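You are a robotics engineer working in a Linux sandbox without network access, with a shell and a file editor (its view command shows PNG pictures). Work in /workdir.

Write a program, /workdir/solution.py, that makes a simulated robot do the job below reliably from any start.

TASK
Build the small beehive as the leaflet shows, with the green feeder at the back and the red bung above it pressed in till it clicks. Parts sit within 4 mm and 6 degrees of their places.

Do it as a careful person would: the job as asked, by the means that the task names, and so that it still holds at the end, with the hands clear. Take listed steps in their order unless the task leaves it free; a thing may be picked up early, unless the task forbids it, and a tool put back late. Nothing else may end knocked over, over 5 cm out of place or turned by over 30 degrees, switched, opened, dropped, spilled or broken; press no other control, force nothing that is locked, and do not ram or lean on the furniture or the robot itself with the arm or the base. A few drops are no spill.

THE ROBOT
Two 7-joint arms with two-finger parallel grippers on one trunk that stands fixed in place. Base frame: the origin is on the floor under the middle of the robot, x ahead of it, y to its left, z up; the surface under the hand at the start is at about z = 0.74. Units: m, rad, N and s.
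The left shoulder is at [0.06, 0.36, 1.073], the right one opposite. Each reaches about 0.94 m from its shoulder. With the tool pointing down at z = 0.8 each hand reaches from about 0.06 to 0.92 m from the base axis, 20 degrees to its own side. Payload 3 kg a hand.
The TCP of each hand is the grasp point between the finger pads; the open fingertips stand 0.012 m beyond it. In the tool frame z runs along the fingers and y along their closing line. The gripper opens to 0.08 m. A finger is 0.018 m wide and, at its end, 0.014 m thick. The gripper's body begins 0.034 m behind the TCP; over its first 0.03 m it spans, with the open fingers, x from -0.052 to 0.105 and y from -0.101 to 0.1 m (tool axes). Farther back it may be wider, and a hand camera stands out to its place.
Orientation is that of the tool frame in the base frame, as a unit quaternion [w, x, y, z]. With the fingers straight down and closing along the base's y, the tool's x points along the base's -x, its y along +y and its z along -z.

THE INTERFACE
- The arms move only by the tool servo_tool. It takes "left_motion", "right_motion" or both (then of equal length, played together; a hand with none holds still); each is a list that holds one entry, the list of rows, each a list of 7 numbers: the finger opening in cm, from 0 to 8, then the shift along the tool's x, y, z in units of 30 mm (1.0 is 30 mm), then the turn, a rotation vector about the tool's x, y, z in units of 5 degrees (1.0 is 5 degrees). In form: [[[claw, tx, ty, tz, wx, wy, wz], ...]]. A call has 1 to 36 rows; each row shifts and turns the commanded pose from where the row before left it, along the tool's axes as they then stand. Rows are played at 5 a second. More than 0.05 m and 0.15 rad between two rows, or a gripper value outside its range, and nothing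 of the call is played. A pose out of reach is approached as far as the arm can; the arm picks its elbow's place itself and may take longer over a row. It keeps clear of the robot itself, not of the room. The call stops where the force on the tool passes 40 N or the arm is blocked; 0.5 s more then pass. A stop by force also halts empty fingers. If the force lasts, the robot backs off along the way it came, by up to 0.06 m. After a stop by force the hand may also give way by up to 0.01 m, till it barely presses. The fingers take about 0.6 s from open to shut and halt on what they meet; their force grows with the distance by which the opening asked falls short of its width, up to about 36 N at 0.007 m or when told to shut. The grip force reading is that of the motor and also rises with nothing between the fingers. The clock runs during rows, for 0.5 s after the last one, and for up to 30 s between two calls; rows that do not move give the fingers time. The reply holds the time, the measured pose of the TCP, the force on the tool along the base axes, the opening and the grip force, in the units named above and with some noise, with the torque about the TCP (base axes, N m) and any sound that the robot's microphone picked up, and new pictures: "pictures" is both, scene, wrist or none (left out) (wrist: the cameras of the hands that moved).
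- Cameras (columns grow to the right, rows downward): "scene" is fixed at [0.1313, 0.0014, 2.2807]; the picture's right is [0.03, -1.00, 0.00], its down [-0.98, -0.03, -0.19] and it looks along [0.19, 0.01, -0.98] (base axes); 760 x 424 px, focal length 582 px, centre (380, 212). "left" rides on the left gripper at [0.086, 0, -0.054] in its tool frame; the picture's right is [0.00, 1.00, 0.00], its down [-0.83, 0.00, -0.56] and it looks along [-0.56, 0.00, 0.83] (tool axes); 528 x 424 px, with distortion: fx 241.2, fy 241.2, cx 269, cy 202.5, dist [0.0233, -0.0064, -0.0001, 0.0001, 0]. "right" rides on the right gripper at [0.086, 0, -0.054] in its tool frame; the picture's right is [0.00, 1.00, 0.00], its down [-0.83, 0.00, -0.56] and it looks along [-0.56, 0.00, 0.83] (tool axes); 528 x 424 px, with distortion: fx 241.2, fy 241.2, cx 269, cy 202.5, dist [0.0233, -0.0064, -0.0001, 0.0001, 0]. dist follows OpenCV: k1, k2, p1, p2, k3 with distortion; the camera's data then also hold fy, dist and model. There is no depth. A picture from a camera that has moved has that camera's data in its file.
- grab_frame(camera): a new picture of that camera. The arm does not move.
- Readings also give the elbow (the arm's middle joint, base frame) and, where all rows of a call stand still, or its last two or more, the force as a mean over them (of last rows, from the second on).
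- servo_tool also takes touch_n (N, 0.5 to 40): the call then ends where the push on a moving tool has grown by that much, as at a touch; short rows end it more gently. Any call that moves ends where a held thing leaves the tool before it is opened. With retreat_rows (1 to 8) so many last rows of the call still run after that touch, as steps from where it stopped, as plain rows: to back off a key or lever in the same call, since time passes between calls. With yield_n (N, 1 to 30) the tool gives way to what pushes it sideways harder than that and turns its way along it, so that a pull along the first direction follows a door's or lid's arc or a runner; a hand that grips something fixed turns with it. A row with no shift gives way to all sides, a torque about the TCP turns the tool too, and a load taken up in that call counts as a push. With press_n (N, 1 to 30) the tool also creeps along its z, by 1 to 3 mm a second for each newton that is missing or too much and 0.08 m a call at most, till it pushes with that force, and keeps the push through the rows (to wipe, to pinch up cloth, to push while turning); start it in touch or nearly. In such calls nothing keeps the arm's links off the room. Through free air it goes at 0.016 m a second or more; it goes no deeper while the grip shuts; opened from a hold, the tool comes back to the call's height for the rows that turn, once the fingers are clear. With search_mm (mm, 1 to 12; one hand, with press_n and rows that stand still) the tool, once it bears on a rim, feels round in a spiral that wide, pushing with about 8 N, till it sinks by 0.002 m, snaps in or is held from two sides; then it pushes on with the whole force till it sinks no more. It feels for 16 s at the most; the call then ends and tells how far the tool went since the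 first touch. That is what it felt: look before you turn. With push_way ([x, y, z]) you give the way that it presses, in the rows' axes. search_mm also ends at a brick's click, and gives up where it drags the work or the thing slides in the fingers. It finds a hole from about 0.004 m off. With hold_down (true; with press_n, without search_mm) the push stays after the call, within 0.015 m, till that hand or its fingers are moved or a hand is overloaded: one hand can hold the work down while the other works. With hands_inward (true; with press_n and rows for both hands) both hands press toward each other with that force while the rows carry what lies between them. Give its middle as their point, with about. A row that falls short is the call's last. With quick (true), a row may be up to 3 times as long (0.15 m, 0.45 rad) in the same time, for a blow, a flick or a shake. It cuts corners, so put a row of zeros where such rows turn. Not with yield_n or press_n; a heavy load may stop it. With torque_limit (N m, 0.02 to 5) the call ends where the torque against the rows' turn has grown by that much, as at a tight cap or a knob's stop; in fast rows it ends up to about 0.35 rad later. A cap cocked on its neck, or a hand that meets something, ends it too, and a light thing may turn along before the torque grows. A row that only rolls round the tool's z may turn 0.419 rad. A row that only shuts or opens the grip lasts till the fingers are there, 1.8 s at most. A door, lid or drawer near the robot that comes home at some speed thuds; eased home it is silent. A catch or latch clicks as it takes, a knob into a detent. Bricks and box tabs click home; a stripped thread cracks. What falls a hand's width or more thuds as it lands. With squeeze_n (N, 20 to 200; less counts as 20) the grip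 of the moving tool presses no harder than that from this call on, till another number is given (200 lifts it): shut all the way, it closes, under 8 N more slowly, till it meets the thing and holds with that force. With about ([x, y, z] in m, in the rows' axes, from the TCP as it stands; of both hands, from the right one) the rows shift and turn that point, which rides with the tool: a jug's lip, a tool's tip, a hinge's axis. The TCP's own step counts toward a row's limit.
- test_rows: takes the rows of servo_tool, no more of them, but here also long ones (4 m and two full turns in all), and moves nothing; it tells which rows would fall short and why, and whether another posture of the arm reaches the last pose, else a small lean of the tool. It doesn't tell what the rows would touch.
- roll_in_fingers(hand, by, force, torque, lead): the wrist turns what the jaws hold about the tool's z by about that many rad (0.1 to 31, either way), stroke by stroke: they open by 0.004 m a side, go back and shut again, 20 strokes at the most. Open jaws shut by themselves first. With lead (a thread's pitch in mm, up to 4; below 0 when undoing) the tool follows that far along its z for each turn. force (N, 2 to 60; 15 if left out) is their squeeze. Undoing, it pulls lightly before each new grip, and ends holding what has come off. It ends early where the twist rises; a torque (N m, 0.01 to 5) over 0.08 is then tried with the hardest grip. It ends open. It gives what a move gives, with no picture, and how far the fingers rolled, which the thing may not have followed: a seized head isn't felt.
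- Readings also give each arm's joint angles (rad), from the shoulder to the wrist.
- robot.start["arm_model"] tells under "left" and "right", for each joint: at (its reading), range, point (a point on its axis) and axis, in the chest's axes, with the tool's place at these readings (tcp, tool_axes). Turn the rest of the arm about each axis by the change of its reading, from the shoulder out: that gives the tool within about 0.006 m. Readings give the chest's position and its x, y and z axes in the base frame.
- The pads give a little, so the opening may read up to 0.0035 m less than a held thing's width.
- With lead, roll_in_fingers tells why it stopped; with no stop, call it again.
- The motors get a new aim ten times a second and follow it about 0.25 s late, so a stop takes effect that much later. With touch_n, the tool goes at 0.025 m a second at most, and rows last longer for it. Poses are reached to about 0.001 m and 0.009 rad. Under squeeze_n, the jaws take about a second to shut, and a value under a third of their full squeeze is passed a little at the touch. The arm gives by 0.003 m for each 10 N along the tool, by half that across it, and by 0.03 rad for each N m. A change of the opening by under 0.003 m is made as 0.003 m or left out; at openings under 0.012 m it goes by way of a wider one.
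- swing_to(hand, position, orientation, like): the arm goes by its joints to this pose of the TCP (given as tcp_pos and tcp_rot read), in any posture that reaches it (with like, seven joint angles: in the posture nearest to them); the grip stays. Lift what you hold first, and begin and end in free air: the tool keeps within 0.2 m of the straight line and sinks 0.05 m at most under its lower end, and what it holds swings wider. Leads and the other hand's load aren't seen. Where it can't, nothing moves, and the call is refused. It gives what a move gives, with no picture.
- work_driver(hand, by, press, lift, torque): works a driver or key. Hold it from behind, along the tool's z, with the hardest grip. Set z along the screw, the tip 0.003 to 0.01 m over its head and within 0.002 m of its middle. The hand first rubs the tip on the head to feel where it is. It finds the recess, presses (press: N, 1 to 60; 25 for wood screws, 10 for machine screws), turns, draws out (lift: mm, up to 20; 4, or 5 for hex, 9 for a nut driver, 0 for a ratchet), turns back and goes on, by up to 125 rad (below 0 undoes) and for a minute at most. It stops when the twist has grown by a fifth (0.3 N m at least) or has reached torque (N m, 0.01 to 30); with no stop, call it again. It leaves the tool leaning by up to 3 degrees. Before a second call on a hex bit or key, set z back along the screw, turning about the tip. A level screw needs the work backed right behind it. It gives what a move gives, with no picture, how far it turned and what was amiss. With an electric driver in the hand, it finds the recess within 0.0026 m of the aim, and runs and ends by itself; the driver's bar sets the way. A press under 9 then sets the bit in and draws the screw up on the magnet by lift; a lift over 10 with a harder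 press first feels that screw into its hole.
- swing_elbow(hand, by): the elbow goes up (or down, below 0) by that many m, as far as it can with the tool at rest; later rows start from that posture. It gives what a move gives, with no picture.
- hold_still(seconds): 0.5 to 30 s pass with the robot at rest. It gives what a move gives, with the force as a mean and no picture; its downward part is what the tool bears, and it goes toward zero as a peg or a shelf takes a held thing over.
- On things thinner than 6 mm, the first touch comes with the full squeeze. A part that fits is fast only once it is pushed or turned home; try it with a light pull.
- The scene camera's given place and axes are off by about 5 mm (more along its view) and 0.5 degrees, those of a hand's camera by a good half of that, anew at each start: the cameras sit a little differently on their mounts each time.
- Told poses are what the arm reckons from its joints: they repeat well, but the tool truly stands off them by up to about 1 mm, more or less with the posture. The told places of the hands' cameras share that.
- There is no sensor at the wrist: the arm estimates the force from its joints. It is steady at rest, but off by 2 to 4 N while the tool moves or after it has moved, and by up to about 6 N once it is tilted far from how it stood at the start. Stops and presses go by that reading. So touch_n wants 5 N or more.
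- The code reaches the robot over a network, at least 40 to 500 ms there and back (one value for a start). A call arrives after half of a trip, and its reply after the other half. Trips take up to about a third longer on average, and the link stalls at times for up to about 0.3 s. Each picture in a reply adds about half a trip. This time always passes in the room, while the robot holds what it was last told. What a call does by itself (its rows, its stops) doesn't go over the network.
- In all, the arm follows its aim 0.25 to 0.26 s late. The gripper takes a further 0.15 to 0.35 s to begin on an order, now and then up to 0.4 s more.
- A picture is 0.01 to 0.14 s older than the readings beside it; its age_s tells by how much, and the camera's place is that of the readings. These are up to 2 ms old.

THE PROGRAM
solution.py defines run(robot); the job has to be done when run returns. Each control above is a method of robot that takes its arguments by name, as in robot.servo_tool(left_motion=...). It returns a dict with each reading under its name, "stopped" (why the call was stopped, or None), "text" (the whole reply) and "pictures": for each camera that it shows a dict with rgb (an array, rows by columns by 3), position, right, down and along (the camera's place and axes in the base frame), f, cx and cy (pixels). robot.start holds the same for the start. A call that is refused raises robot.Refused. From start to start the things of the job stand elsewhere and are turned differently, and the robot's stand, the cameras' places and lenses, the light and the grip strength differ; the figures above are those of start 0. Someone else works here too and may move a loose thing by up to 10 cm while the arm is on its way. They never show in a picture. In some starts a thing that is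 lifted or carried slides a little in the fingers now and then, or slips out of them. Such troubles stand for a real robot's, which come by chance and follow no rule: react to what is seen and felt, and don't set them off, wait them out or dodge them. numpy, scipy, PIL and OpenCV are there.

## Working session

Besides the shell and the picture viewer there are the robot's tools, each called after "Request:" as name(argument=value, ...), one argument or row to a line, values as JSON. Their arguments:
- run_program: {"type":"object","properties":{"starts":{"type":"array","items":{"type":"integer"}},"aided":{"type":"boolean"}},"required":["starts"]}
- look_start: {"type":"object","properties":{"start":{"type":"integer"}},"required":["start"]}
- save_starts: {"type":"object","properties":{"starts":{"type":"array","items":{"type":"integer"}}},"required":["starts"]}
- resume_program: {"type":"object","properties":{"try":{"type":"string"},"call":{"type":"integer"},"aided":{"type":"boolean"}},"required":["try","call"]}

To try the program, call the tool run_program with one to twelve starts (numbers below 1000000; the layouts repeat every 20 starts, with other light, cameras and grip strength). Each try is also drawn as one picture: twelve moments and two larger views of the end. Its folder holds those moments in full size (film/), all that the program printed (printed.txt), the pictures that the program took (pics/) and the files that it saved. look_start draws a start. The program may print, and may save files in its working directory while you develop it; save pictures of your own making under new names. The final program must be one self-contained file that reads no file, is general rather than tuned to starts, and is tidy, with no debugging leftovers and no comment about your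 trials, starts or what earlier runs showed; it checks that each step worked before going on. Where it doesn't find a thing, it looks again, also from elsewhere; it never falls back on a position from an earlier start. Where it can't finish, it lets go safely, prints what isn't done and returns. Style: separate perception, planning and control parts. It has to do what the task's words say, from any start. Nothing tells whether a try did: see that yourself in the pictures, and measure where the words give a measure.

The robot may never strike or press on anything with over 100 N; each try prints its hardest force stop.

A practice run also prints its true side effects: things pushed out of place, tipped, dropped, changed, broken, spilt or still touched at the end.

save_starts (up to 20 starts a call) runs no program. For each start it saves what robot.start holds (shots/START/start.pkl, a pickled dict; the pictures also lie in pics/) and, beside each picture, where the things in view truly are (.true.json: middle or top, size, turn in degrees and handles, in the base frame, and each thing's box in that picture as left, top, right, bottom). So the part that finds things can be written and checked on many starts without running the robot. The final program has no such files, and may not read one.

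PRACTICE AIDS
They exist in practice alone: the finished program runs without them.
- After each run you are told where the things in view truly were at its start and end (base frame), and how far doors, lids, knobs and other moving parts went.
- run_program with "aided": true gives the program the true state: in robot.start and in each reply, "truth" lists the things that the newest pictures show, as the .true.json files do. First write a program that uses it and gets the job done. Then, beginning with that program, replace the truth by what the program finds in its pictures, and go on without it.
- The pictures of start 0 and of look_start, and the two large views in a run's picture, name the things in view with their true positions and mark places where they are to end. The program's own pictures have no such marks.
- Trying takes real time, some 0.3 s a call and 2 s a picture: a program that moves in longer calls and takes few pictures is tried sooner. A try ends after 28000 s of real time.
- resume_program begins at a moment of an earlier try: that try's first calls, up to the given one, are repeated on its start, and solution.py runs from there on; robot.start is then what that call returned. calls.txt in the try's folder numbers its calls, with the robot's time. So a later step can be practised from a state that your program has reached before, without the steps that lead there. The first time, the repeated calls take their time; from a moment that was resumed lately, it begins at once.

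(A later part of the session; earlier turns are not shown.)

```bash
cd /workdir/dev/src; cat c_perception.py
```

```text
# ==========================================================================================
# Perception
# ==========================================================================================

# Red, green and blue of an upward face of each material, the table's being 1.
COLOURS = {"table": (1.00, 1.00, 1.00), "white": (0.95, 0.95, 0.95), "hole": (0.60, 0.53, 0.43),
           "blue": (0.57, 0.76, 0.98), "pine": (1.15, 1.01, 0.82), "brown": (0.75, 0.52, 0.36),
           "red": (1.12, 0.57, 0.43), "crimson": (1.00, 0.50, 0.52), "green": (0.32, 0.58, 0.40),
           "slate": (0.38, 0.47, 0.45), "yellow": (1.25, 1.08, 0.33), "wax": (1.00, 0.75, 0.25),
           "cork": (0.85, 0.62, 0.40), "trough": (0.06, 0.11, 0.075), "dark": (0.10, 0.10, 0.08),
           "robot": (np.nan,) * 3}
# Mixes of red, green and blue in which hue counts for more than brightness, as shadows come and go.
OPPONENT = np.array([[1, -1, 0], [0, -0.7, 0.7], [0.17, 0.17, 0.17]], np.float32)


def tint(colours):
    """Hue and its strength, whatever the brightness."""
    return colours[..., :2] / np.maximum(colours[..., 2:], 0.02)


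class Camera:
    """What is learnt about a hand's camera: how it sits on its mount, how it sees the table."""

    def __init__(self):
        self.mount = np.eye(4)
        self.white = None

    def balance(self, views):
        """Takes the table's colour to be the commonest bright hue in pictures of the table."""
        pixels = np.vstack([view.raw[:260:4, 100:430:4].reshape(-1, 3) for view in views])
        pixels = pixels[pixels[:, 1] > max(np.median(pixels[:, 1]), 1)]
        hues = pixels[:, ::2] / pixels[:, 1:2]
        counts, *bins = np.histogram2d(*hues.T, bins=40, range=[(0.9, 1.3), (0.7, 1.1)])
        commonest = np.unravel_index(cv2.GaussianBlur(counts, (0, 0), 1.5).argmax(), counts.shape)
        hue = [edges[index] + 0.005 for edges, index in zip(bins, commonest)]
        self.white = np.median(pixels[norm(hues - hue, axis=1) < 0.04], axis=0)

    def colours(self, materials, upward):
        """The colours to expect of faces whose normals have this upward part (NaN on the robot)."""
        plain = np.array([COLOURS[material] for material in materials]).reshape(-1, 3)
        shade = 0.55 + 0.45 * np.clip(upward, 0, 1)
        return np.minimum(plain * shade[:, None], 253 / self.white) @ OPPONENT.T


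class View:
    """One picture, freed of distortion, with the camera's pose and the hands at that moment."""

    def __init__(self, picture, camera, hands):
        """The first of the hands is the one that carries the camera."""
        self.camera, self.hands = camera, hands
        self.told = shift(*1000 * np.array(picture["position"]))
        axes = np.array([picture["right"], picture["down"], picture["along"]]).T
        self.told[:3, :3] = Rotation.from_matrix(axes).as_matrix()
        self.pose = self.told @ camera.mount
        self.lens = np.array([[picture["f"], 0, picture["cx"]],
                              [0, picture.get("fy", picture["f"]), picture["cy"]], [0, 0, 1]])
        self.size = picture["rgb"].shape[1::-1]
        maps = cv2.initUndistortRectifyMap(self.lens, np.array(picture.get("dist", [0.0] * 5)),
                                           None, self.lens, self.size, cv2.CV_32FC1)
        smooth = cv2.GaussianBlur(picture["rgb"].astype(np.float32), (0, 0), 0.7)
        self.raw = cv2.remap(smooth, *maps, cv2.INTER_CUBIC, borderMode=cv2.BORDER_REPLICATE)
        self._likeness = {}

    def project(self, points):
        """The pixels and depths of points."""
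        seen = apply(inv(self.pose), points) @ self.lens.T
        return seen[:, :2] / np.maximum(seen[:, 2:], 1e-3), seen[:, 2]

    def cast(self, things, pixels):
        rays = np.c_[pixels, np.ones(len(pixels))] @ inv(self.lens).T @ self.pose[:3, :3].T
        return cast([*self.hands, *things], self.pose[:3, 3], rays)

    @cached_property
    def opponent(self):
        return (self.raw / self.camera.white).astype(np.float32) @ OPPONENT.T

    @cached_property
    def unhidden(self):
        """1 where no hand is in the way."""
        columns, rows = np.meshgrid(*(np.arange(1.5, side, 4) for side in self.size))
        free = np.isinf(self.cast([], np.c_[columns.ravel(), rows.ravel()])[0])
        return cv2.resize(free.reshape(rows.shape).astype(np.float32), self.size)

    def likeness(self, material):
        """How much each pixel looks like an upward face of the material, from 0 to 1."""
        if material not in self._likeness:
            wanted = self.camera.colours([material], [1.0])[0]
            hue, strength = self.opponent[..., :2], norm(wanted[:2])
            misfit = (np.log(np.maximum(self.opponent[..., 2] / wanted[2], 0.01)) / 0.35) ** 2
            if material == "table":
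                misfit += (norm(hue, axis=2) / 0.025) ** 2
            else:
                along, across = hue @ wanted[:2] / strength, hue @ (wanted[1], -wanted[0]) / strength
                misfit += ((np.log(np.maximum(along / strength, 0.01)) / 0.4) ** 2
                           + (across / (0.012 + 0.12 * strength)) ** 2)
            self._likeness[material] = (np.exp(-misfit / 2) * self.unhidden).astype(np.float32)
        return self._likeness[material]


def top_templates(group, cell):
    """The group from above about its first thing's middle, as {(material, height): kernel}.

    A kernel is positive on the material and negative in a band round it.
    """
    middle, fine = group[0].middle, 3
    half = int(max(norm(t.middle - middle) + t.shape.radius for t in group) / cell) + 4
    side = 2 * half + 1
    steps = (np.arange(side * fine) - (side * fine - 1) / 2) * cell / fine
    xs, ys = np.meshgrid(steps, steps)
    height, material = from_above(group, xs.ravel() + middle[0], ys.ravel() + middle[1])
    height = np.maximum(height, 0).reshape(xs.shape).astype(np.float32)
    material = material.reshape(xs.shape)

    def grown(image, by):
        return cv2.dilate(image, cv2.getStructuringElement(
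            cv2.MORPH_ELLIPSE, (2 * int(by * fine / cell) + 1,) * 2))

    in_the_open = height > grown(height, 16) - 40
    names = [name for name in set(material[in_the_open]) - {"table", "hole", "trough", "dark"}
             if np.sum(in_the_open & (material == name)) * (cell / fine) ** 2 > 200]
    kernels = {}
    for name in names:
        inside = in_the_open & (material == name)
        spread = grown(height * inside, 9)
        band = (spread > 0) & (material != name)
        weights = (inside / inside.sum() - band / band.sum()) * fine ** 2 / len(names)
        levels = 6 * np.round(np.where(inside, height, spread) / 6)
        for level in np.unique(levels[inside]):
            kernels[name, level] = cv2.resize((weights * (levels == level)).astype(np.float32),
                                              (side, side), interpolation=cv2.INTER_AREA)
    return kernels


def layer(views, images, corner, cell, size):
    """A level map from the corner on: the mean of what the views' images hold for each place."""
    total, weight = 0.0, 0.3
    grid = shift(*corner) @ np.diag([cell, cell, 1.0, 1.0])
    for view, image in zip(views, images):
        to_picture = view.lens @ (inv(view.pose) @ grid)[:3, [0, 1, 3]]
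        ahead = np.add.outer(np.arange(size[1]) * to_picture[2, 1],
                             np.arange(size[0]) * to_picture[2, 0]) + to_picture[2, 2] > 0
        value, unhidden = (
            ahead * cv2.warpPerspective(each, to_picture, size,
                                        flags=cv2.INTER_LINEAR | cv2.WARP_INVERSE_MAP)
            for each in (image, view.unhidden))
        total, weight = total + value, weight + unhidden
    return (total / weight).astype(np.float32)


def search(group, views, area, count=3, cell=3.0):
    """The likeliest slides and turns of the group, with its middle in (x0, y0, x1, y1).

    Returns (score, motion) pairs, the best first.
    """
    kernels = top_templates(group, cell)
    side = len(next(iter(kernels.values())))
    corner = np.array(area[:2]) - side // 2 * cell
    size = tuple(int(extent / cell) + side for extent in np.subtract(area[2:], area[:2]))
    layers = {(material, level): layer(views, [view.likeness(material) for view in views],
                                       (*corner, level), cell, size) for material, level in kernels}
    period = group[0].shape.period if slant(group[0].pose) < 10 else 360
    angles = np.arange(0, max(period, 1), min(15, np.degrees(5 / (side * cell / 2))))
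    best, best_angle = -np.inf, 0.0
    for angle in angles:
        turning = cv2.getRotationMatrix2D((side // 2, side // 2), -angle, 1.0)
        score = sum(cv2.matchTemplate(layers[key], cv2.warpAffine(kernel, turning, (side, side)),
                                      cv2.TM_CCORR) for key, kernel in kernels.items())
        best_angle = np.where(score > best, angle, best_angle)
        best = np.maximum(score, best)
    found = []
    for _ in range(count):
        row, column = np.unravel_index(best.argmax(), best.shape)
        place = shift(area[0] + column * cell, area[1] + row * cell)
        found.append((best[row, column],
                      place @ turn(z=best_angle[row, column]) @ shift(*-group[0].middle[:2])))
        cv2.circle(best, (int(column), int(row)), int(20 / cell), -1.0, -1)
    return found


class Unexplained:
    """Where views show a shape's colours though the scene has no such colours there."""

    STEP = 2

    def __init__(self, shape, views, scene):
        self.shape, self.views = shape, views
        self.points, self.normals, materials = (each[:300] for each in shape.skin)
        self.materials, self.kinds = np.unique(materials, return_inverse=True)
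        self.depths, self.gains = zip(*(self._weigh(view, scene) for view in views))

    def _weigh(self, view, scene):
        """The scene's depth, and how much better each material explains a pixel than the scene."""
        seen = tint(view.opponent[::self.STEP, ::self.STEP])
        pixels = self.STEP * np.indices(seen.shape[:2])[::-1].reshape(2, -1).T
        depth, expected, _ = (each.reshape(seen.shape[:2]) for each in view.cast(scene, pixels))
        misfits = {}
        for material in {*expected.ravel(), *self.materials}:
            wanted = tint(view.camera.colours([material], [0.7]))[0]
            misfits[material] = np.minimum(norm(seen - wanted, axis=2) / (0.1 + norm(wanted) / 4), 2)
        as_it_is = sum(np.where(expected == name, misfit, 0) for name, misfit in misfits.items())
        gains = np.nan_to_num([as_it_is - misfits[material] for material in self.materials])
        gains[:, [0, -1]] = gains[:, :, [0, -1]] = 0
        return depth, gains.astype(np.float32)

    def spots(self, area, table, count=2, cell=6.0):
        """Places above the area (x0, y0, x1, y1) where all views agree on the boldest colour."""
        boldness = norm(tint(self.views[0].camera.colours(self.materials, [0.7])), axis=1)
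        boldest = np.argmax(boldness * np.bincount(self.kinds))
        images = [cv2.resize(np.maximum(gains[boldest], -0.5), view.size)
                  for view, gains in zip(self.views, self.gains)]
        size = tuple(int(extent / cell) + 1 for extent in np.subtract(area[2:], area[:2]))
        heights = table + np.arange(cell, 210, cell)
        votes = np.array([layer(self.views, images, (*area[:2], z), cell, size) for z in heights])
        votes = gaussian_filter(np.maximum(votes, 0) ** 3, self.shape.radius / cell / 3)
        places = np.array([*area[:2], heights[0]]) + cell * np.indices(votes.shape)[::-1].T
        votes = votes.T
        for _ in range(count):
            spot = places[np.unravel_index(votes.argmax(), votes.shape)]
            votes[norm(places - spot, axis=3) < self.shape.radius] = 0
            yield spot

    def explained(self, turns, middles):
        """How much the shape would explain at each of these turns and places of its middle."""
        total, points = 0.0, self.points - self.shape.middle
        for view, depths, gains in zip(self.views, self.depths, self.gains):
            to_eye = np.einsum("pij,pi->pj", turns, view.pose[:3, 3] - middles)
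            to_picture = view.lens @ view.pose[:3, :3].T @ turns
            seen = (points - to_eye[:, None]) @ to_picture.transpose(0, 2, 1)
            depth = np.maximum(seen[..., 2], 20)
            column, row = (np.clip(seen[..., axis] / depth / self.STEP + 0.5, 0, side - 1).astype(int)
                           for axis, side in enumerate(depths.shape[::-1]))
            facing = np.maximum(to_eye @ self.normals.T - np.sum(points * self.normals, axis=1), 0)
            total += np.sum(gains[self.kinds, row, column] * facing / depth
                            * (depth < depths[row, column] + 4), axis=1)
        return total

    def poses(self, spot, table, count=10):
        """Poses near the spot, turned any way, in which the shape explains most; the best first."""
        chance, radius = np.random.default_rng(0), self.shape.radius
        corners = self.shape.corners - self.shape.middle

        def best_of(turns, middles, rivals):
            middles[:, 2] = np.maximum(middles[:, 2], table - (turns[:, 2] @ corners.T).min(axis=1))
            scores = self.explained(turns, middles).reshape(-1, rivals)
            best = scores.argmax(axis=1) + rivals * np.arange(len(scores))
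            return turns[best], middles[best], scores.max(axis=1)

        turns = Rotation.from_quat(chance.normal(size=(300 * count, 4))).as_matrix()
        turns, middles, _ = best_of(turns, spot + chance.normal(0, radius / 5, (len(turns), 3)), 300)
        for spread in np.geomspace(0.3, 0.02, 40):
            steps = chance.normal(0, spread, (count, 40, 6))
            steps[:, 0] = 0
            steps = steps.reshape(-1, 6)
            turns, middles, scores = best_of(
                Rotation.from_rotvec(steps[:, 3:]).as_matrix() @ np.repeat(turns, 40, axis=0),
                np.repeat(middles, 40, axis=0) + steps[:, :3] * radius / 2, 40)
        poses = np.array([shift(*middle) for middle in middles])
        poses[:, :3, :3] = turns
        return [pose @ shift(*-self.shape.middle) for pose in poses[np.argsort(-scores)]]


# Points on a thing's edges (in its own frame) that a view should show. For each: the axis that
# the edge runs along, the direction across it in the picture, the steps in colour and in tint that
# way, whether it is near the camera, and how much wider to search for that.
Outline = namedtuple("Outline", "view thing points axis across step tint_step near zoom")


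def outline(view, thing, scene):
    points, ways = thing.shape.edge_points
    pixels, depth = view.project(apply(thing.pose, points))
    along = view.project(apply(thing.pose, points + ways))[0] - pixels
    length = norm(along, axis=1)
    thinned = np.arange(len(points)) * 0.618 % 1 < length / 2
    keep = np.flatnonzero((depth > 20) & thinned & (length * depth > 0.25 * view.lens[0, 0])
< truncated lines 277-350 >
        for mover, frame in self.frames.items():
            mover.pose = frame @ motion(step) @ inv(frame) @ mover.pose


def together(group, leeway, frame=None):
    return Freedom(group, [group[0].pose if frame is None else frame] * len(group), leeway)


def each_alike(views, mm, degrees):
    return Freedom(views, [view.pose for view in views], [mm] * 3 + [degrees] * 3)


def edge_equations(line, edges, freedoms):
    """How far the outline lies off the edges found, and how that changes with the freedoms."""
    view, seen = line.view, ~np.isnan(edges[:, 0])
    points = apply(line.thing.pose, line.points[seen])
    across = line.across[seen] / line.zoom[seen, None]
    pixels, depth = view.project(points)
    gradient = np.c_[across, -np.sum(across * pixels, axis=1)] @ view.lens / depth[:, None]
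    gradient = gradient @ view.pose[:3, :3].T
    slopes = np.zeros((len(points), len(freedoms), 6))
    for index, freedom in enumerate(freedoms):
        for mover, sign in ((line.thing, 1), (view, -1)):
            if mover in freedom.frames:
                frame = freedom.frames[mover]
                local = gradient @ frame[:3, :3]
                slopes[:, index] += sign * np.c_[
                    local, np.radians(np.cross(apply(inv(frame), points), local))]
    return np.sum(across * (pixels - edges[seen]), axis=1), slopes.reshape(-1, 6 * len(freedoms))


def outlines(things, views, scene):
    lines = (outline(view, thing, scene) for view, thing in product(views, things))
    return [line for line in lines if len(line.points)]


def align(lines, freedoms, reach):
    """Uses the freedoms to lay the outlines on the edges within reach of them."""
    stiffness = np.concatenate([freedom.leeway for freedom in freedoms]) ** -2
    for _ in range(2):
        edges = [find_edges(line, reach) for line in lines]
        for tolerance in (reach / 2, reach / 3, reach / 5):
            matrix = np.diag(stiffness)
            pull = stiffness * np.concatenate([freedom.used for freedom in freedoms])
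            for line, found in zip(lines, edges):
                miss, slopes = edge_equations(line, found, freedoms)
                weighted = slopes.T / (1 + (miss / tolerance) ** 2) / (1 + (reach / 8) ** 2)
                matrix += weighted @ slopes
                pull += weighted @ miss
            for freedom, step in zip(freedoms, np.linalg.solve(matrix, -pull).reshape(-1, 6)):
                freedom.move(step)


def fit(scene, views, freedoms, reaches=(8, 4, 2.5)):
    """Aligns all things of the scene that have a freedom, from coarse to fine."""
    things = [thing for thing in scene if any(thing in freedom.frames for freedom in freedoms)]
    for reach in reaches:
        align(outlines(things, views, scene), freedoms, reach)


def support(lines):
    """The share of the outlines that the pictures show where they should be.

    Short edges count for more than their length, so that a slide along the long ones shows.
    """
    shown, expected = 0.0, 1.5
    for line in lines:
        pixels, _ = line.view.project(apply(line.thing.pose, line.points))
        miss = norm(find_edges(line, 3) - pixels, axis=1)
        weights = np.bincount(line.axis)[line.axis] ** -0.5
        shown += weights[miss < line.zoom].sum()
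        expected += weights.sum()
    return shown / expected


def best_guess(group, guesses, movers, refine, head_start=0.02):
    """Refines the group from each guess (a motion) and leaves the movers as the best one did.

    `refine` returns the support that it reached. The first guess is the expected one: another
    must beat it by the head start.
    """
    start = best = [mover.pose for mover in movers]
    best_support, to_beat = 0.0, -1.0
    for number, guess in enumerate(guesses):
        for mover, pose in zip(movers, start):
            mover.pose = guess @ pose if mover in group else pose
        shown = refine()
        if shown > to_beat:
            best_support, best = shown, [mover.pose for mover in movers]
            to_beat = shown + (0.01 if number else head_start)
        if to_beat > 0.97:
            break
    for mover, pose in zip(movers, best):
        mover.pose = pose
    return best_support


def about(frame, step):
    """The step, given in the frame's axes, as a motion in the base frame."""
    return frame @ step @ inv(frame)


class World:
    """What is believed about the table and the things on it, and how pictures correct that."""

    AREA = (200.0, -620.0, 1020.0, 760.0)
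    FOUND = 0.5

    def __init__(self):
        self.table = 740.0
        self.table_outline = None
        self.things = []

    def group(self, thing):
        """Everything that slides with the thing, the one that stands on the table first."""
        root = thing.carrier or thing
        return [root] + [other for other in self.things if other.carrier is root]

    def discover(self, groups, views):
        """Finds the groups anywhere on the table and, with them, how the cameras are mounted.

        Returns the things that the pictures do not bear out.
        """
        for group in groups:
            _, move = search(group, views, self.AREA, count=1)[0]
            for thing in group:
                thing.pose = move @ thing.pose
        self.things = [thing for group in groups for thing in group]
        self.calibrate(views)
        self.trace_table(views)
        return [group[0] for group in groups
                if not self.locate(group[0], views, None, either_way=True)
                and not self.locate(group[0], views, 2000, either_way=True)]

    def calibrate(self, views):
        """Fits the cameras' mounts to the things far off and to the hands' own pads close by."""
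        mounts = {view.camera: each_alike([v for v in views if v.camera is view.camera], 3, 0.3)
                  for view in views}
        height = together(self.things, (0.01, 0.01, 1.5, 0.01, 0.01, 0.01), shift(550, 0, 740))
        freedoms = [height, *mounts.values(),
                    *(together([view, view.hands[0]], [0.6] * 3 + [0.05] * 3) for view in views),
                    *(self.sliding(thing) for thing in self.things if not thing.carrier)]
        fit(self.things, views, freedoms, reaches=(8, 4))
        for reach in (5, 3, 2.5):
            align(outlines(self.things, views, self.things) + [pad_outline(view) for view in views],
                  freedoms, reach)
        self.table += height.used[2]
        for camera, freedom in mounts.items():
            camera.mount = camera.mount @ motion(freedom.used)

    def trace_table(self, views, cell=5.0):
        """Outlines the table: the hull of its largest patch of colour and of the things on it."""
        corner = np.array(self.AREA[:2])
        size = tuple(int(extent / cell) for extent in self.AREA[2:] - corner)
        images = [view.likeness("table") for view in views]
        bare = (layer(views, images, (*corner, self.table), cell, size) > 0.35).astype(np.uint8)
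        _, patches = cv2.connectedComponents(cv2.morphologyEx(bare, cv2.MORPH_OPEN, np.ones((7, 7))))
        places = [thing.middle[:2] for thing in self.things]
        for number in range(1, patches.max() + 1):
            cells = corner + cell * np.argwhere(patches == number)[:, ::-1]
            if min(norm(cells - thing.middle[:2], axis=1).min() - thing.shape.radius
                   for thing in self.things) < 30:
                places += list(cells)
        self.table_outline = cv2.convexHull(np.array(places, np.float32))

    def on_table(self, points):
        """The share of the points that lie over the table."""
        return np.mean([cv2.pointPolygonTest(self.table_outline, (x, y), False) >= 0
                        for x, y in points[:, :2].tolist()])

    def shove(self, root, pose):
        """Notes that a thing, with all that sits in it, has come to this pose."""
        move = pose @ inv(root.pose)
        for thing in self.group(root):
            thing.pose = move @ thing.pose

    def sliding(self, thing):
        """The freedom of the thing's group to slide and turn on the table."""
        group = self.group(thing)
        spin = 10 if group[0].shape.period or slant(group[0].pose) > 10 else 0.01
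        return together(group, (20, 20, 0.4, 0.15, 0.15, spin), shift(*group[0].middle))

    def play(self, thing):
        """The freedoms of the thing's group on the table and of its members in their seats."""
        return [self.sliding(thing),
                *(together([rider], (0.5, 0.5, 0.2, 0.2, 0.2, 0.3), shift(*rider.middle))
                  for rider in self.group(thing)[1:])]

    def levelled(self, pose):
        """The pose standing flat on the table."""
        return shift(*pose[:2, 3], self.table) @ turn(z=bearing(pose[:2, 0]))

    def _area(self, thing, radius):
        return np.clip(np.add.outer([-radius, radius], thing.middle[:2]),
                       self.AREA[:2], self.AREA[2:]).ravel()

    def locate(self, thing, views, radius, either_way=False):
        """Corrects the place of the thing's group, searching that far round; True if it is seen."""
        group = self.group(thing)
        root, before = group[0], [t.pose for t in group]
        guesses = [np.eye(4)]
        if radius:
            found = search(group, views, self._area(root, radius))
            guesses += [move for score, move in found if score > 0.05]
        if root.shape.period == 360 and slant(root.pose) < 10:
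            half_turn = about(shift(*root.middle), turn(z=180))
            guesses += [move @ half_turn for move in guesses[0 if either_way else 1:]]
        guesses = self._distinct(root, guesses)
        shown = self._best_fit(group, guesses, views, lambda: self.play(thing))
        if shown < self.FOUND:
            for member, pose in zip(group, before):
                member.pose = pose
        return shown >= self.FOUND

    def support(self, things, views):
        return support(outlines(things, views, self.things))

    def _best_fit(self, group, guesses, views, freedoms, head_start=0.02):
        def refine():
            fit(self.things, views, freedoms())
            return self.support(group, views)

        return best_guess(group, guesses, self.things, refine, head_start)

    @staticmethod
    def _distinct(root, guesses):
        """The guesses turned, where the shape allows it, as little as possible; no two alike."""
        kept = []
        for guess in guesses:
            same = [guess @ about(root.pose, symmetry) for symmetry in root.shape.symmetries()]
            guess = max(same, key=lambda move: np.trace(move[:3, :3]))
            steps = [offset(other @ root.pose, guess @ root.pose) for other in kept]
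            if all(norm(step[:3]) > 6 or (root.shape.period and norm(step[3:]) > 5) for step in steps):
                kept.append(guess)
        return kept

    def measure_hive(self, floor, views):
        """Fits the hive afresh to close views, each but the first of which may be a little off.

        Returns its support; if that is poor, the hive is left as it was.
        """
        group = self.group(floor)
        before = [thing.pose for thing in group]
        self.shove(floor, self.levelled(floor.pose))
        for part in group[1:]:
            part.pose = part.home if part.seated else part.pose
        fit(self.things, views, [*self.play(floor), *(each_alike([v], 1.2, 0.2) for v in views[1:])],
            reaches=(5, 2.5, 2.5))
        shown = self.support(group, views)
        if shown < self.FOUND:
            for thing, pose in zip(group, before):
                thing.pose = pose
        return shown

    def has_moved(self, thing, view):
        """Whether a view from afar shows the thing's group well off its believed place."""
        group = self.group(thing)
        before = [member.pose for member in group]
        shown = self._best_fit(group, [np.eye(4)], [view], lambda: self.play(thing))
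        moved = shown < 0.25 or norm(offset(before[0], group[0].pose)) > 6
        for member, pose in zip(group, before):
            member.pose = pose
        return moved

    def measure_grip(self, part, tool, views, slips=(), turns=()):
        """Fits the held part, which may have slid down in the fingers; returns its support.

        It may also lie further along between them by one of the slips, or have one of the turns.
        """
        def refine():
            freedom = together([part], leeway, tool)
            for reach in (4, 2.5):
                align(lines, [freedom], reach)
            return support(lines)

        lengthwise = turn(z=bearing(tool[:2, 1]) - 90)[:3, 0]
        guesses = [*(shift(z=-slide) for slide in (0, 3, 5, 7, 9)),
                   *(shift(*slip * lengthwise) for slip in slips),
                   *(about(tool, turn(y=angle)) for angle in turns)]
        leeway = (0.6, 0.3, 0.5, 0.3, 1.0 if turns else 0.3, 0.3 if part.shape.period else 0.01)
        lines = outlines([part], views, self.things)
        return best_guess([part], guesses, [part], refine, head_start=0.1)

    def measure_landed(self, part, views, seats, others=()):
        """Fits a part that should lie in or hang above one of the seats, or else at other poses.

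        Returns its support.
        """
        hang_ups = [(0, 0, 0), (6, 0, 0), (13, 0, 0), (20, 0, 0), (5, 0, 5), (5, 0, -5), (4, 3, 0),
                    (4, -3, 0), (10, 0, 9), (10, 0, -9)]
        poses = [seat @ about(shift(*part.shape.middle), motion((0, 0, z, x, y, 0)))
                 for seat, (z, x, y) in product(seats, hang_ups)]
        return self._best_fit([part], [pose @ inv(part.pose) for pose in [*poses, *others]], views,
                              lambda: [together([part], [2] * 6, shift(*part.middle))], 0.1)

    def locate_fallen(self, part, views, radius, seats):
        """Finds a part that may be in one of the seats or lie any way round; True if it is seen."""
        before, area = part.pose, self._area(part, radius)
        upright = Thing(part.name, part.shape, shift(z=self.table))
        half_turn = about(shift(*part.shape.middle), turn(z=180))
        others = [move @ upright.pose @ way for _, move in search([upright], views, area)
                  for way in (np.eye(4), half_turn)[:1 + (part.shape.period == 360)]]
        clues = Unexplained(part.shape, views, [thing for thing in self.things if thing is not part])
        for spot in clues.spots(area, self.table):
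            poses = clues.poses(spot, self.table)
            others += poses[:5] + [poses[0] @ about(shift(*part.shape.middle), turn(*rotation))
                                   for rotation in ((90, 0, 0), (-90, 0, 0), *180 * np.eye(3))]
        shown = self.measure_landed(part, views, seats, others)
        if shown < self.FOUND:
            part.pose = before
        elif norm(offset(part.pose, self.levelled(part.pose))) < 4:
            part.pose = self.levelled(part.pose)
        return shown >= self.FOUND
```

```bash
cd /workdir/dev/src; sed -n 275,352p c_perception.py
```

```text
    thinned = np.arange(len(points)) * 0.618 % 1 < length / 2
    keep = np.flatnonzero((depth > 20) & thinned & (length * depth > 0.25 * view.lens[0, 0])
                          & np.all((pixels > 9) & (pixels < np.subtract(view.size, 10)), axis=1))
    keep = keep[view.cast(scene, pixels[keep])[0] > depth[keep] - 0.7]
    across = along[keep, ::-1] * (-1, 1) / length[keep, None]
    beside = pixels[keep] + across * np.array([-1.6, -0.05, 0.05, 1.6])[:, None, None]
    far, material, upward = view.cast(scene, beside.reshape(-1, 2))
    colours = view.camera.colours(material, upward).reshape(4, -1, 3)
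    far, material, upward = (each.reshape(4, -1) for each in (np.minimum(far, 1e4), material, upward))
    step, wide_step = colours[2] - colours[1], colours[3] - colours[0]
    contrast = norm(step, axis=1)
    relief = (abs(far[2] - far[1]) > 2) | (abs(upward[2] - upward[1]) > 0.2)
    near = depth[keep] < 170
    use = np.where(near, (relief | (contrast > 0.09)) & np.isfinite(contrast)
                   & (material[0] == material[1]) & (material[2] == material[3]),
                   (contrast > 0.09) & (norm(wide_step - step, axis=1) < 0.4 * contrast))
    return Outline(view, thing, *(each[use] for each in (
        points[keep], np.abs(ways[keep]).argmax(axis=1), across, step,
        tint(colours[2]) - tint(colours[1]), near, np.clip(150 / depth[keep], 1, 3))))


def pad_outline(view):
    """The plain edges of the rubber pads on the camera's own hand, opened wide."""
    ends = np.array([[(8.8, 43, 9.1), (8.8, 47.8, 9.1)], [(-8.8, 43.5, -5.9), (-8.8, 47, -5.9)],
                     [(8.8, 49.3, 7), (8.8, 49.3, -4)]])
    ends = np.vstack([ends, ends * (1, -1, 1)])
    points = np.linspace(ends[:, 0], ends[:, 1], 6, axis=1).reshape(-1, 3)
    hand, count = view.hands[0], len(points)
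    first, last = (view.project(apply(hand.pose, ends[:, end]))[0] for end in (0, 1))
    across = (last - first)[:, ::-1] * (-1, 1) / norm(last - first, axis=1, keepdims=True)
    return Outline(view, hand, points, np.zeros(count, int), np.repeat(across, 6, axis=0),
                   np.zeros((count, 3)), np.zeros((count, 2)), np.ones(count, bool), np.ones(count))


def find_edges(line, reach):
    """For each point of the outline, the pixel of the matching edge within reach (or NaN).

    From afar an edge must show the expected step in colour. Close up, the hand's shadow
    decides which side is the brighter, so there only the tint must not step the wrong way.
    """
    pixels, _ = line.view.project(apply(line.thing.pose, line.points))
    offsets = np.arange(-reach - 1, reach + 1.1, 0.5)
    across = line.across * line.zoom[:, None]
    profile = 0.0
    for aside in (-1.2, 0, 1.2):
        at = (pixels + aside * across[:, ::-1] * (1, -1))[:, None]
        at = (at + across[:, None] * offsets[:, None]).astype(np.float32)
        profile = profile + cv2.remap(line.view.opponent, at, None, cv2.INTER_CUBIC,
                                      borderMode=cv2.BORDER_REPLICATE) / 3
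    slope, near = profile[:, 2:] - profile[:, :-2], line.near[:, None]
    size = np.where(near, 0.15, norm(line.step, axis=1, keepdims=True))
    rise = np.where(near, norm(slope, axis=2), np.einsum("ijk,ik->ij", slope, line.step) / size)
    before, here, after = rise[:, :-2], rise[:, 1:-1], rise[:, 2:]
    tinted = np.einsum("ijk,ik->ij", tint(profile[:, 4:]) - tint(profile[:, :-4]), line.tint_step)
    agreement = np.where(near, tinted >= 0.1 * np.sum(line.tint_step ** 2, axis=1)[:, None] - 1e-3,
                         here / (norm(slope[:, 1:-1], axis=2) + 1e-9))
    peak = (here >= before) & (here > after) & (here > 0.006 + 0.045 * size) & (agreement > 0.5)
    offsets = offsets[2:-2]
    merit = (peak * np.sqrt(np.clip(here / size, 0, 0.3)) * agreement ** 2
             * np.exp(-(offsets / reach) ** 2))
    chosen = np.arange(len(pixels)), merit.argmax(axis=1)
    bend = np.minimum(before[chosen] - 2 * here[chosen] + after[chosen], -1e-9)
    distance = offsets[chosen[1]] + 0.25 * (before[chosen] - after[chosen]) / bend
    return pixels + across * np.where(merit[chosen] > 0, distance, np.nan)[:, None]


class Freedom:
    """Things or views that may move together, about their frames, by about so much."""

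    def __init__(self, movers, frames, leeway):
        self.frames = dict(zip(movers, frames))
        self.leeway = np.array(leeway, float)
        self.used = np.zeros(6)

    def move(self, step):
        self.used += step
        for mover, frame in self.frames.items():
            mover.pose = frame @ motion(step) @ inv(frame) @ mover.pose
```

```bash
cd /workdir/dev/src; cat d_planning.py e_control.py
```

```text
# ==========================================================================================
# Planning
# ==========================================================================================

DOWN = turn(y=180)
LEAFLET_HEIGHT = 270.0


def tool_pose(position, heading, pitch=0.0):
    """Fingers down, the camera behind them as seen along the heading; pitch lifts them ahead."""
    return shift(*position) @ turn(z=heading) @ turn(y=-pitch) @ DOWN


def viewpoint(target, distance, heading, pitch):
    """The tool pose at which the hand's camera looks at the target from that far."""
    return tool_pose(target, heading, pitch) @ shift(-86 + 0.56 * distance, 0, 54 - 0.83 * distance)


class Reach:
    """What one arm can reach with its elbow up."""

    def __init__(self, side, start):
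        self.sign = 1 if side == "left" else -1
        self.shoulder = 1000 * np.add(start["chest position"], start["arm_model"][side]["point"][0])

    def _split(self, pose):
        """Position, lean from straight down and heading, counted as the last joint gets there."""
        axis = np.cross([0, 0, -1], pose[:3, 2])
        lean = axis / max(norm(axis), 1e-9) * (180 - slant(pose))
        heading = bearing((turn(*-lean) @ pose)[:3, 1]) - 90
        neutral = self._neutral_heading(pose)
        return np.r_[pose[:3, 3], lean, neutral + wrap(heading - neutral)]

    def _neutral_heading(self, pose):
        return bearing(self._flange(pose) - self.shoulder) - 45 * self.sign

    @staticmethod
    def _flange(pose):
        return pose[:3, 3] - 210 * pose[:3, 2]

    def line(self, start, goal, stride):
        """Poses along the straight way, turning the way round that the last joint allows."""
        first, step = self._split(start), self._split(goal) - self._split(start)
        count = 1 + int(max(norm(step[:3]) / stride, (norm(step[3:6]) + abs(step[6])) / 7.5))
        return [motion(at[:6]) @ turn(z=at[6]) @ DOWN
                for at in first + np.outer(np.arange(1, count + 1) / count, step)]

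    def strain(self, pose):
        """0 for a comfortable pose, more near the limits of the elbow or last joint, inf beyond."""
        outward = self._flange(pose) - self.shoulder
        across = outward - pose[:3, 2] * (outward @ pose[:3, 2])
        stretch = norm(outward - 88 * across / norm(across))
        twist = abs(self._split(pose)[6] - self._neutral_heading(pose))
        return (squeeze(stretch - 228, 30) + squeeze(704 - stretch, 30) + squeeze(150 - twist, 30)
                + twist / 500 + max(0, -self.sign * pose[1, 3]) / 200)

    def column_strain(self, pose, height):
        """The worst strain on the way straight up from the pose."""
        return max(self.strain(raised(pose, rise)) for rise in np.linspace(0, height, 4))


def squeeze(room, comfortable):
    """The cost of having less room than is comfortable."""
    return np.inf if room < 0 else 2 * max(0.0, 1 - room / comfortable)


class Grip:
    """A tool pose in a part's frame, with the fingers' reading on the part and opening round it."""

    def __init__(self, cost, pose, width, opening):
        self.cost, self.pose, self.width, self.opening = cost, pose, width, opening


def top_grips(width, opening, spots, headings, pitches=(0, 12, -12, 24, -24)):
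    """Grips from above at spots (x, y, height of the fingertips, cost)."""
    def pose(x, y, tips, heading, pitch):
        angle = np.radians(pitch)
        return tool_pose((x, y, tips + 12 * np.cos(angle) + 9 * abs(np.sin(angle))), heading, pitch)

    return [Grip(cost, pose(x, y, tips, heading, pitch), width, opening)
            for (x, y, tips, cost), heading, pitch in product(spots, headings, pitches)]


def pinches(width, points, frames):
    """Grips from all round at the points, closing along the y axis of one of the frames."""
    return [Grip(back / 8, shift(*point) @ frame @ turn(y=angle) @ turn(z=flip) @ shift(z=-back),
                 width, width + 14) for point, frame, angle, flip, back
            in product(points, frames, range(0, 360, 15), (0, 180), (0, 3.5, 6.5))]


# How a part is handled: its grips when upright and when it has fallen over, how far above its seat
# it can first touch the hive and where the fit gets snug, how far it may slide home once let go,
# and whether it hides the hive from the hand's camera.
Handling = namedtuple("Handling", "grips pinches entry snug fall hides",
                      defaults=((), 0, 0, 0, False))

ALONG_X, ALONG_Y, ALL_ROUND = (0, 180), (90, -90), range(0, 360, 15)
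ACROSS_X, ACROSS_Y, ACROSS_Z = [turn(z=90)], [np.eye(4)], [turn(x=90)]
ACROSS_ANY = [turn(z=angle) for angle in range(0, 180, 15)]

ENTRANCE = Handling(
    top_grips(13.2, 26, [(x, 0, 2.5, abs(x) / 30) for x in (0, 13, -13, 26, -26, 38, -38, 57, -57)],
              ALONG_X, (0, 12, -12, 24, -24, -36, -45)),
    pinches(13.2, [(x, 0, 7.7) for x in (30, -30, 52, -52)], ACROSS_Y)
    + pinches(14.6, [(x, 0, 7.7) for x in (30, -30, 52, -52)], ACROSS_Z), entry=27, snug=27)
BODY = Handling(
    top_grips(13.5, 34, [(s * 64.5, 0, z, (z - 83) / 20) for s in SIDES for z in (83, 90)], ALONG_Y)
    + top_grips(13.5, 34, [(0, s * 94, z, (z - 70) / 20) for s in SIDES for z in (83, 90)], ALONG_X),
    entry=11, snug=11, hides=True)
FRAME = Handling(
    top_grips(14, 20, [(x, 0, 73, abs(x) / 30) for x in (0, 25, -25)]
              + [(x, 0, 81, 3) for x in (0, 40, -40)], ALONG_X),
    pinches(9.5, [(s * 63.5, 0, 81) for s in SIDES], ACROSS_Z)
    + pinches(13, [(-46, 0, 40), (46, 0, 40), (-46, 0, 6), (46, 0, 6), (0, 0, 6), (-56, 0, 80),
                   (56, 0, 80)], ACROSS_Y), entry=96, snug=24, fall=20)
BOARD = Handling(top_grips(13.5, 32, [(0, 0, 7.5, 0)], ALONG_Y), entry=8, snug=8, hides=True)
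CAGE = Handling(top_grips(22.5, 40, [(0, 0, 43, 0)], ALL_ROUND),
                pinches(12.5, [(0, 0, 22)], ACROSS_ANY), entry=41, snug=41)
BUNG = Handling(top_grips(26.5, 42, [(0, 0, 8.5, 0)], ALL_ROUND),
                pinches(26.5, [(0, 0, 16)], ACROSS_ANY), entry=6, snug=6)
ROOF = Handling(top_grips(15.8, 34, [(0, 0, 69, 0)], ALONG_Y), entry=15, snug=15, hides=True)
STAND = Handling(top_grips(13.5, 32, [(s * 64.5, y, 72, abs(y) / 40)
                                      for s in SIDES for y in (0, 87, -87)], ALONG_Y))


class Part(Thing):
    """A thing that can be handled. If it belongs in the hive, it has a seat in a receiver."""

    def __init__(self, name, shape, pose, handling, receiver=None, seat=None, carrier=None):
        super().__init__(name, shape, pose, carrier)
        self.handling, self.receiver, self.seat = handling, receiver, seat
        self.seated = False
        self.failed_grips = []
        self.rests = []

    @property
    def home(self):
        return self.receiver.pose @ self.seat

    def is_over_home(self, aside, proud):
        """Whether it is turned as at home, with its top and every corner off by less than that."""
        top = np.r_[self.shape.middle[:2], self.shape.high[2]]
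        period = self.shape.period
        twist = wrap(offset(self.home, self.pose)[5] * 360 / period) * period / 360 if period else 0
        return (norm((apply(self.pose, top) - apply(self.home, top))[:2]) < aside
                and np.max(self.heights - apply(self.home, self.shape.corners)[:, 2]) < proud
                and abs(twist) < 5 and slant(self.pose) < 20)


def cloud_of(things):
    return np.vstack([apply(thing.pose, thing.shape.cloud) for thing in things])


def clearance(tool, opening, cloud):
    """How far the hand stays from the points; all but the fingers must keep 3 mm more."""
    x0, x1, y0, y1, _, z1 = hand_boxes(opening).T
    x, y, z = (cloud @ tool[:3, :3] - tool[:3, 3] @ tool[:3, :3]).T
    near = (abs(x - 28) < 95) & (abs(y) < 115) & (z < np.where(abs(x) < 20, 23, -20))
    x, y, z = x[near, None], y[near, None], z[near, None]
    gaps = np.maximum(0, [np.maximum(x0 - x, x - x1), np.maximum(y0 - y, y - y1), z - z1])
    return np.min(norm(gaps, axis=0) - 3 * (z1 < -30), initial=11)


def lowest_point(tool, opening):
    boxes = hand_boxes(opening).reshape(-1, 3, 2)
    return tool[2, 3] + (boxes * tool[2, :3, None]).min(axis=2).sum(axis=1).min()


def lean_cost(tool):
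    """The cost of not pointing the fingers straight down."""
    lean = 180 - slant(tool)
    return lean / 40 if lean < 50 else np.inf


Grasp = namedtuple("Grasp", "cost side grip")
# A way to seat a held part: in which of its symmetric poses, and how far short of home to let go.
Placing = namedtuple("Placing", "cost symmetry short")
# Where a held part is offered to the other hand, and how that takes it.
Handover = namedtuple("Handover", "cost pose grasp")
Slide = namedtuple("Slide", "part grasp way")


def cheapest(options):
    return min((option for option in options if option.cost < np.inf),
               key=lambda option: option.cost, default=None)


class Planner:
    """Chooses arms, grips and ways from what the world model holds."""

    HANDOVER_OPENING = 18

    def __init__(self, reaches, world):
        self.reaches, self.world = reaches, world

    def _cloud_near(self, place, without):
        cloud = cloud_of([thing for thing in self.world.things if thing not in without])
        return cloud[norm(cloud[:, :2] - place[:2], axis=1) < 400]

    def holds(self, part, grips):
        """All ways to take hold of the part where it is by these grips, the easiest first."""
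        own, others, found = cloud_of([part]), self._cloud_near(part.middle, [part]), []
        for grip in grips:
            tool = part.pose @ grip.pose
            cost = grip.cost + lean_cost(tool)
            if (cost == np.inf or lowest_point(tool, grip.opening) < self.world.table + 1
                    or clearance(tool, grip.opening, own) < 0.5):
                continue
            cost += squeeze(clearance(tool, grip.opening, others) - 1, 9)
            for side, reach in self.reaches.items():
                total = (cost + reach.column_strain(tool, 130)
                         + 2 * part.failed_grips.count((side, grip)))
                if total < np.inf:
                    found.append(Grasp(total, side, grip))
        return sorted(found, key=lambda grasp: grasp.cost)

    def placing(self, side, part, grip):
        """The best way to seat the part, held by that grip; None if there is none."""
        handling, found = part.handling, []
        if lean_cost(part.home @ grip.pose) == np.inf:
            return None
        cloud = self._cloud_near(part.home[:3, 3], [part])
        for symmetry in part.shape.symmetries():
            tool = part.home @ symmetry @ grip.pose
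            cost = lean_cost(tool) + self.reaches[side].column_strain(tool, handling.entry + 40)
            for short in range(handling.fall + 1 if cost < np.inf else 0):
                room = clearance(raised(tool, short), grip.opening, cloud) - 1
                if room >= 0:
                    found.append(Placing(cost + squeeze(room, 9), symmetry, short))
                    break
        return cheapest(found)

    def grasp(self, part):
        """The best arm and grip for both taking the part and seating it; None if there is none."""
        def options(grips):
            for grasp in self.holds(part, grips):
                if then := (self.placing(grasp.side, part, grasp.grip) or slant(part.pose) > 20
                            and self.handover(grasp.side, part, grasp.grip)):
                    yield grasp._replace(cost=grasp.cost + then.cost)

        return (cheapest(islice(options(part.handling.grips), 10)) or slant(part.pose) > 20
                and cheapest(islice(options(part.handling.pinches), 6)) or None)

    def handover(self, side, part, grip):
        """How the other hand can take over the part, upright, from that grip; None if it can't."""
        def hand(held):
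            return apply(held.pose, hand_shape(round(held.width + self.HANDOVER_OPENING)).cloud)

        def options():
            for taking in sorted(part.handling.grips, key=lambda g: g.cost + lean_cost(g.pose)):
                if not -0.3 < grip.pose[:3, 2] @ taking.pose[:3, 2] < 0.8:
                    continue
                room = min(clearance(taking.pose, taking.width + self.HANDOVER_OPENING, giver),
                           clearance(grip.pose, grip.opening, hand(taking))) - 2
                if room >= 0 and (placing := self.placing(other, part, taking)):
                    cost, pose = self._meeting({side: grip, other: taking})
                    yield Handover(2 + cost + taking.cost + placing.cost + squeeze(room, 6), pose,
                                   Grasp(0, other, taking))

        giver, other = hand(grip), "left" if side == "right" else "right"
        return cheapest(islice(options(), 8))

    def _meeting(self, grips):
        """(strain, pose of a part) at which the two hands, holding it so, point down and inward."""
        left, right = (grips[side].pose[:3] for side in ("left", "right"))
        leftward, up = right[:, 2] - left[:, 2], -right[:, 2] - left[:, 2]
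        axes = np.array([np.cross(leftward, up), leftward, up])
        level = np.eye(4)
        level[:3, :3] = axes / norm(axes, axis=1, keepdims=True)
        centred = level @ shift(*-(left[:, 3] + right[:, 3]) / 2)
        poses = [shift(x, 0, self.world.table + 300) @ turn(z=heading) @ centred
                 for x, heading in product((480, 420, 540), (0, 20, -20, 40, -40))]
        strains = [sum(self.reaches[side].strain(pose @ grip.pose @ shift(z=-back)) / 2
                       for side, grip in grips.items() for back in (0, 110)) for pose in poses]
        return min(strains), poses[np.argmin(strains)]

    def pressing(self, part):
        """The arm and tool pose that lay the closed fingertips on the part's top, at home."""
        top = apply(part.home, np.array([0, 0, part.shape.high[2]]))
        tools = [tool_pose(top, heading, pitch) @ shift(z=-12)
                 for heading, pitch in product(ALL_ROUND, (0, 8, -8))]
        return min(product(self.reaches, tools), key=lambda choice: (
            5 * lean_cost(choice[1]) + self.reaches[choice[0]].column_strain(choice[1], 130)))

    def slides(self, part, goals):
        """For those goals that allow it, a way to slide the part there over the table."""
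        holds = self.holds(part, part.handling.grips)
        cloud = self._cloud_near(part.middle, self.world.group(part))
        for goal in goals if holds else ():
            step = offset(part.pose, goal)
            way = [part.pose @ motion(step * share) for share in np.linspace(0.125, 1, 8)]
            if not all(self._fits(part.shape, pose, cloud) for pose in way):
                continue
            for grasp in holds[:12]:
                if all(clearance(tool, grasp.grip.opening, cloud) >= 1
                       and self.reaches[grasp.side].column_strain(tool, 130) < np.inf
                       for tool in way @ grasp.grip.pose):
                    yield Slide(part, grasp, way)
                    break

    def _fits(self, shape, pose, cloud):
        """Whether the shape would stand on the table there, clear of the points."""
        local = apply(inv(pose), cloud)[:, :2]
        inside = np.all((local > shape.low[:2] - 5) & (local < shape.high[:2] + 5), axis=1)
        return not inside.any() and self.world.on_table(apply(pose, shape.cloud[::7])) > 0.85

    def room_for(self, part):
        """A slide of the part, or else of a neighbour, after which it can be taken; or None."""
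        movable = [thing for thing in self.world.things if isinstance(thing, Part)
                   and not thing.carrier and norm(thing.middle - part.middle) < 250]
        for thing in sorted(movable, key=lambda thing: norm(thing.middle - part.middle)):
            turns = (0, 30, -30, 60, -60) if thing is part else (0,)
            goals = [shift(*distance * turn(z=angle)[:2, 0]) @ about(thing.pose, turn(z=by)) @ thing.pose
                     for distance, by, angle
                     in product((40, 65, 90, 120), turns, range(0, 360, 30))]
            for slide in self.slides(thing, goals):
                group = self.world.group(thing)
                before = [member.pose for member in group]
                self.world.shove(thing, slide.way[-1])
                useful = any(self.placing(grasp.side, part, grasp.grip)
                             for grasp in self.holds(part, part.handling.grips)[:4]
                             if slant(grasp.grip.pose) > 160 and grasp.cost < 2.5)
                for member, pose in zip(group, before):
                    member.pose = pose
                if useful:
                    return slide
        return None

    def viewpoint(self, side, target, distance, pitch, heading):
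        """A comfortable pose for looking at the target, as near to that heading as may be."""
        poses = [(abs(by) / 40 + (distance - far) / 30 + abs(lean - pitch) / 15,
                  viewpoint(target, far, heading + by, lean))
                 for by, far, lean in product(range(-180, 180, 15), (distance, 0.85 * distance),
                                              (pitch, pitch - 15, pitch + 15))]
        return min(poses, key=lambda pose: (
            pose[0] + self.reaches[side].strain(pose[1])
            + max(0, self.world.table + LEAFLET_HEIGHT - lowest_point(pose[1], 80)) / 10))[1]


def kit(table):
    """The loose things in groups, not yet in their places, and the parts in the leaflet's order."""
    rest = shift(z=table)
    floor, stand = Thing("floor", floor_shape(), rest), Part("frame stand", stand_shape(), rest, STAND)
    entrance = Part("entrance block", entrance_shape(), rest, ENTRANCE, floor, shift(0, -94, 28))
    body = Part("body", body_shape(), rest, BODY, floor, shift(z=44))
    frames = [Part("comb frame" if source else "feeder", comb_shape() if source else feeder_shape(),
                   rest @ shift(0, source * SLOT_PITCH, 10.2), FRAME, body,
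                   shift(0, slot * SLOT_PITCH, 17.3), carrier=stand)
              for source, slot in ((0, 2), (2, 1), (1, 0), (-1, -1), (-2, -2))]
    board = Part("crown board", board_shape(), rest, BOARD, body, shift(z=105.3))
    bung = Part("bung", bung_shape(), rest, BUNG, board, shift(*FEED_HOLE, -0.4))
    cage = Part("queen cage", cage_shape(), rest, CAGE, board, shift(*CAGE_HOLE, -34.9))
    roof = Part("roof", roof_shape(), rest, ROOF, body, shift(z=99))
    groups = [[floor], [body], [stand, *frames], [roof], [board], [entrance], [cage], [bung],
              [Thing("cage block", block_shape(), rest)]]
    return groups, [entrance, body, *frames, board, bung, cage, roof]


# ==========================================================================================
# Control
# ==========================================================================================

class Trouble(Exception):
    """A step did not work; the message says what was seen or felt."""


class OutOfReach(Trouble):
    """An arm stopped short of its goal without touching anything."""


class Arm:
    """One arm. It keeps track of the pose it was last told, since rows start from there."""

    ROWS_PER_CALL = 36

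    def __init__(self, robot, side):
        self.robot, self.side = robot, side
        self.reading = robot.start
        self.reach = Reach(side, robot.start)
        self.camera = Camera()
        self.aim, self.opening = self.pose, 80.0
        self.clicked = False
        self.held, self.grip = None, None

    @property
    def pose(self):
        w, x, y, z = self.reading[self.side + "_tcp_rot"]
        pose = shift(*1000 * np.array(self.reading[self.side + "_tcp_pos"]))
        pose[:3, :3] = Rotation.from_quat([x, y, z, w]).as_matrix()
        return pose

    @property
    def width(self):
        return 1000 * self.reading[self.side + "_gripper_width"]

    @property
    def force_down(self):
        return self.reading[self.side + "_contact_force"][2]

    @property
    def hand(self):
        return Thing("hand", hand_shape(round(self.width)), self.pose)

    @property
    def middle(self):
        """The middle of the hand's casing."""
        return apply(self.pose, np.array([0, 0, -70]))

    def hold(self, part, grip):
        """Notes that the hand holds the part, as it is now believed to lie, by such a grip."""
        self.held = part
        self.grip = Grip(grip.cost, inv(part.pose) @ self.pose, grip.width, grip.opening)

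    def move(self, goal, stride=40.0, **options):
        """Goes to the goal in a straight line; returns why it was stopped, or None."""
        poses = [self.aim, *self.reach.line(self.aim, goal, stride)]
        stop = self._play(poses + [poses[-1]], **options)
        drift = offset(self.aim, self.pose)
        self.aim = self.aim @ motion(drift * (1.0 if norm(drift[:3]) > 1.8 else 0.4))
        return stop

    def feel(self, goal, force=9):
        """Goes slowly toward the goal; returns True if it touched something on the way."""
        return bool(self.move(goal, stride=5, touch_n=force))

    def press_till_click(self, limit=34):
        """Presses down in small steps; returns True at a click, False at the limit of force."""
        self.clicked, rest = False, self.force_down
        for _ in range(20):
            stop = self._play([self.aim, *[raised(self.aim, -2.0)] * 3])
            if stop or self.clicked or self.force_down - rest > limit:
                break
        return self.clicked

    def set_fingers(self, opening):
        """Opens or closes the fingers and waits till they are at rest."""
        self.opening = opening
        self._play([self.aim] * 2)
        for _ in range(3):
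            width = self.width
            self._play([self.aim] * 2)
            if abs(self.width - width) < 1:
                break

    @property
    def wound_up(self):
        """Whether the shoulder's two turning joints have drifted toward their limits."""
        joints = self.reading[self.side + "_joint angles"]
        return max(abs(joints[0]), abs(joints[2])) > 1.7

    def unwind(self):
        """Swings to the same pose with the elbow up; this needs free air all round."""
        swing = np.radians(bearing(self.pose[:3, 3] - self.reach.shoulder))
        with suppress(self.robot.Refused):
            self.reading = self.robot.swing_to(
                hand=self.side, position=self.reading[self.side + "_tcp_pos"],
                orientation=self.reading[self.side + "_tcp_rot"],
                like=[swing, -0.4, 0, 2.5, 0, 1, swing])
            self.aim = self.pose

    def _play(self, poses, **options):
        units = np.repeat([30.0, 5.0], 3)
        for first in range(0, len(poses) - 1, self.ROWS_PER_CALL):
            batch = poses[first:first + self.ROWS_PER_CALL + 1]
            rows = [[self.opening / 10, *(offset(a, b) / units).tolist()]
                    for a, b in zip(batch, batch[1:])]
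            try:
                self.reading = self.robot.servo_tool(
                    **{self.side + "_motion": [rows]}, pictures="none", **options)
            except self.robot.Refused as refusal:
                raise Trouble(f"a move of the {self.side} arm was refused ({refusal})") from None
            self.clicked |= bool(re.search("heard: .*(snap|click)", self.reading["text"]))
            fell_short = "out of reach" in self.reading["text"]
            self.aim = self.pose if self.reading["stopped"] or fell_short else batch[-1]
            self._follow_held()
            if fell_short:
                raise OutOfReach(f"the {self.side} arm could not reach its goal")
            if self.reading["stopped"]:
                return self.reading["stopped"]
        return None

    def _follow_held(self):
        if part := self.held:
            part.pose = self.pose @ inv(self.grip.pose)
            if self.width < self.grip.width - 5:
                self.held = None
                raise Trouble(f"the {part.name} slipped out of the fingers")
```

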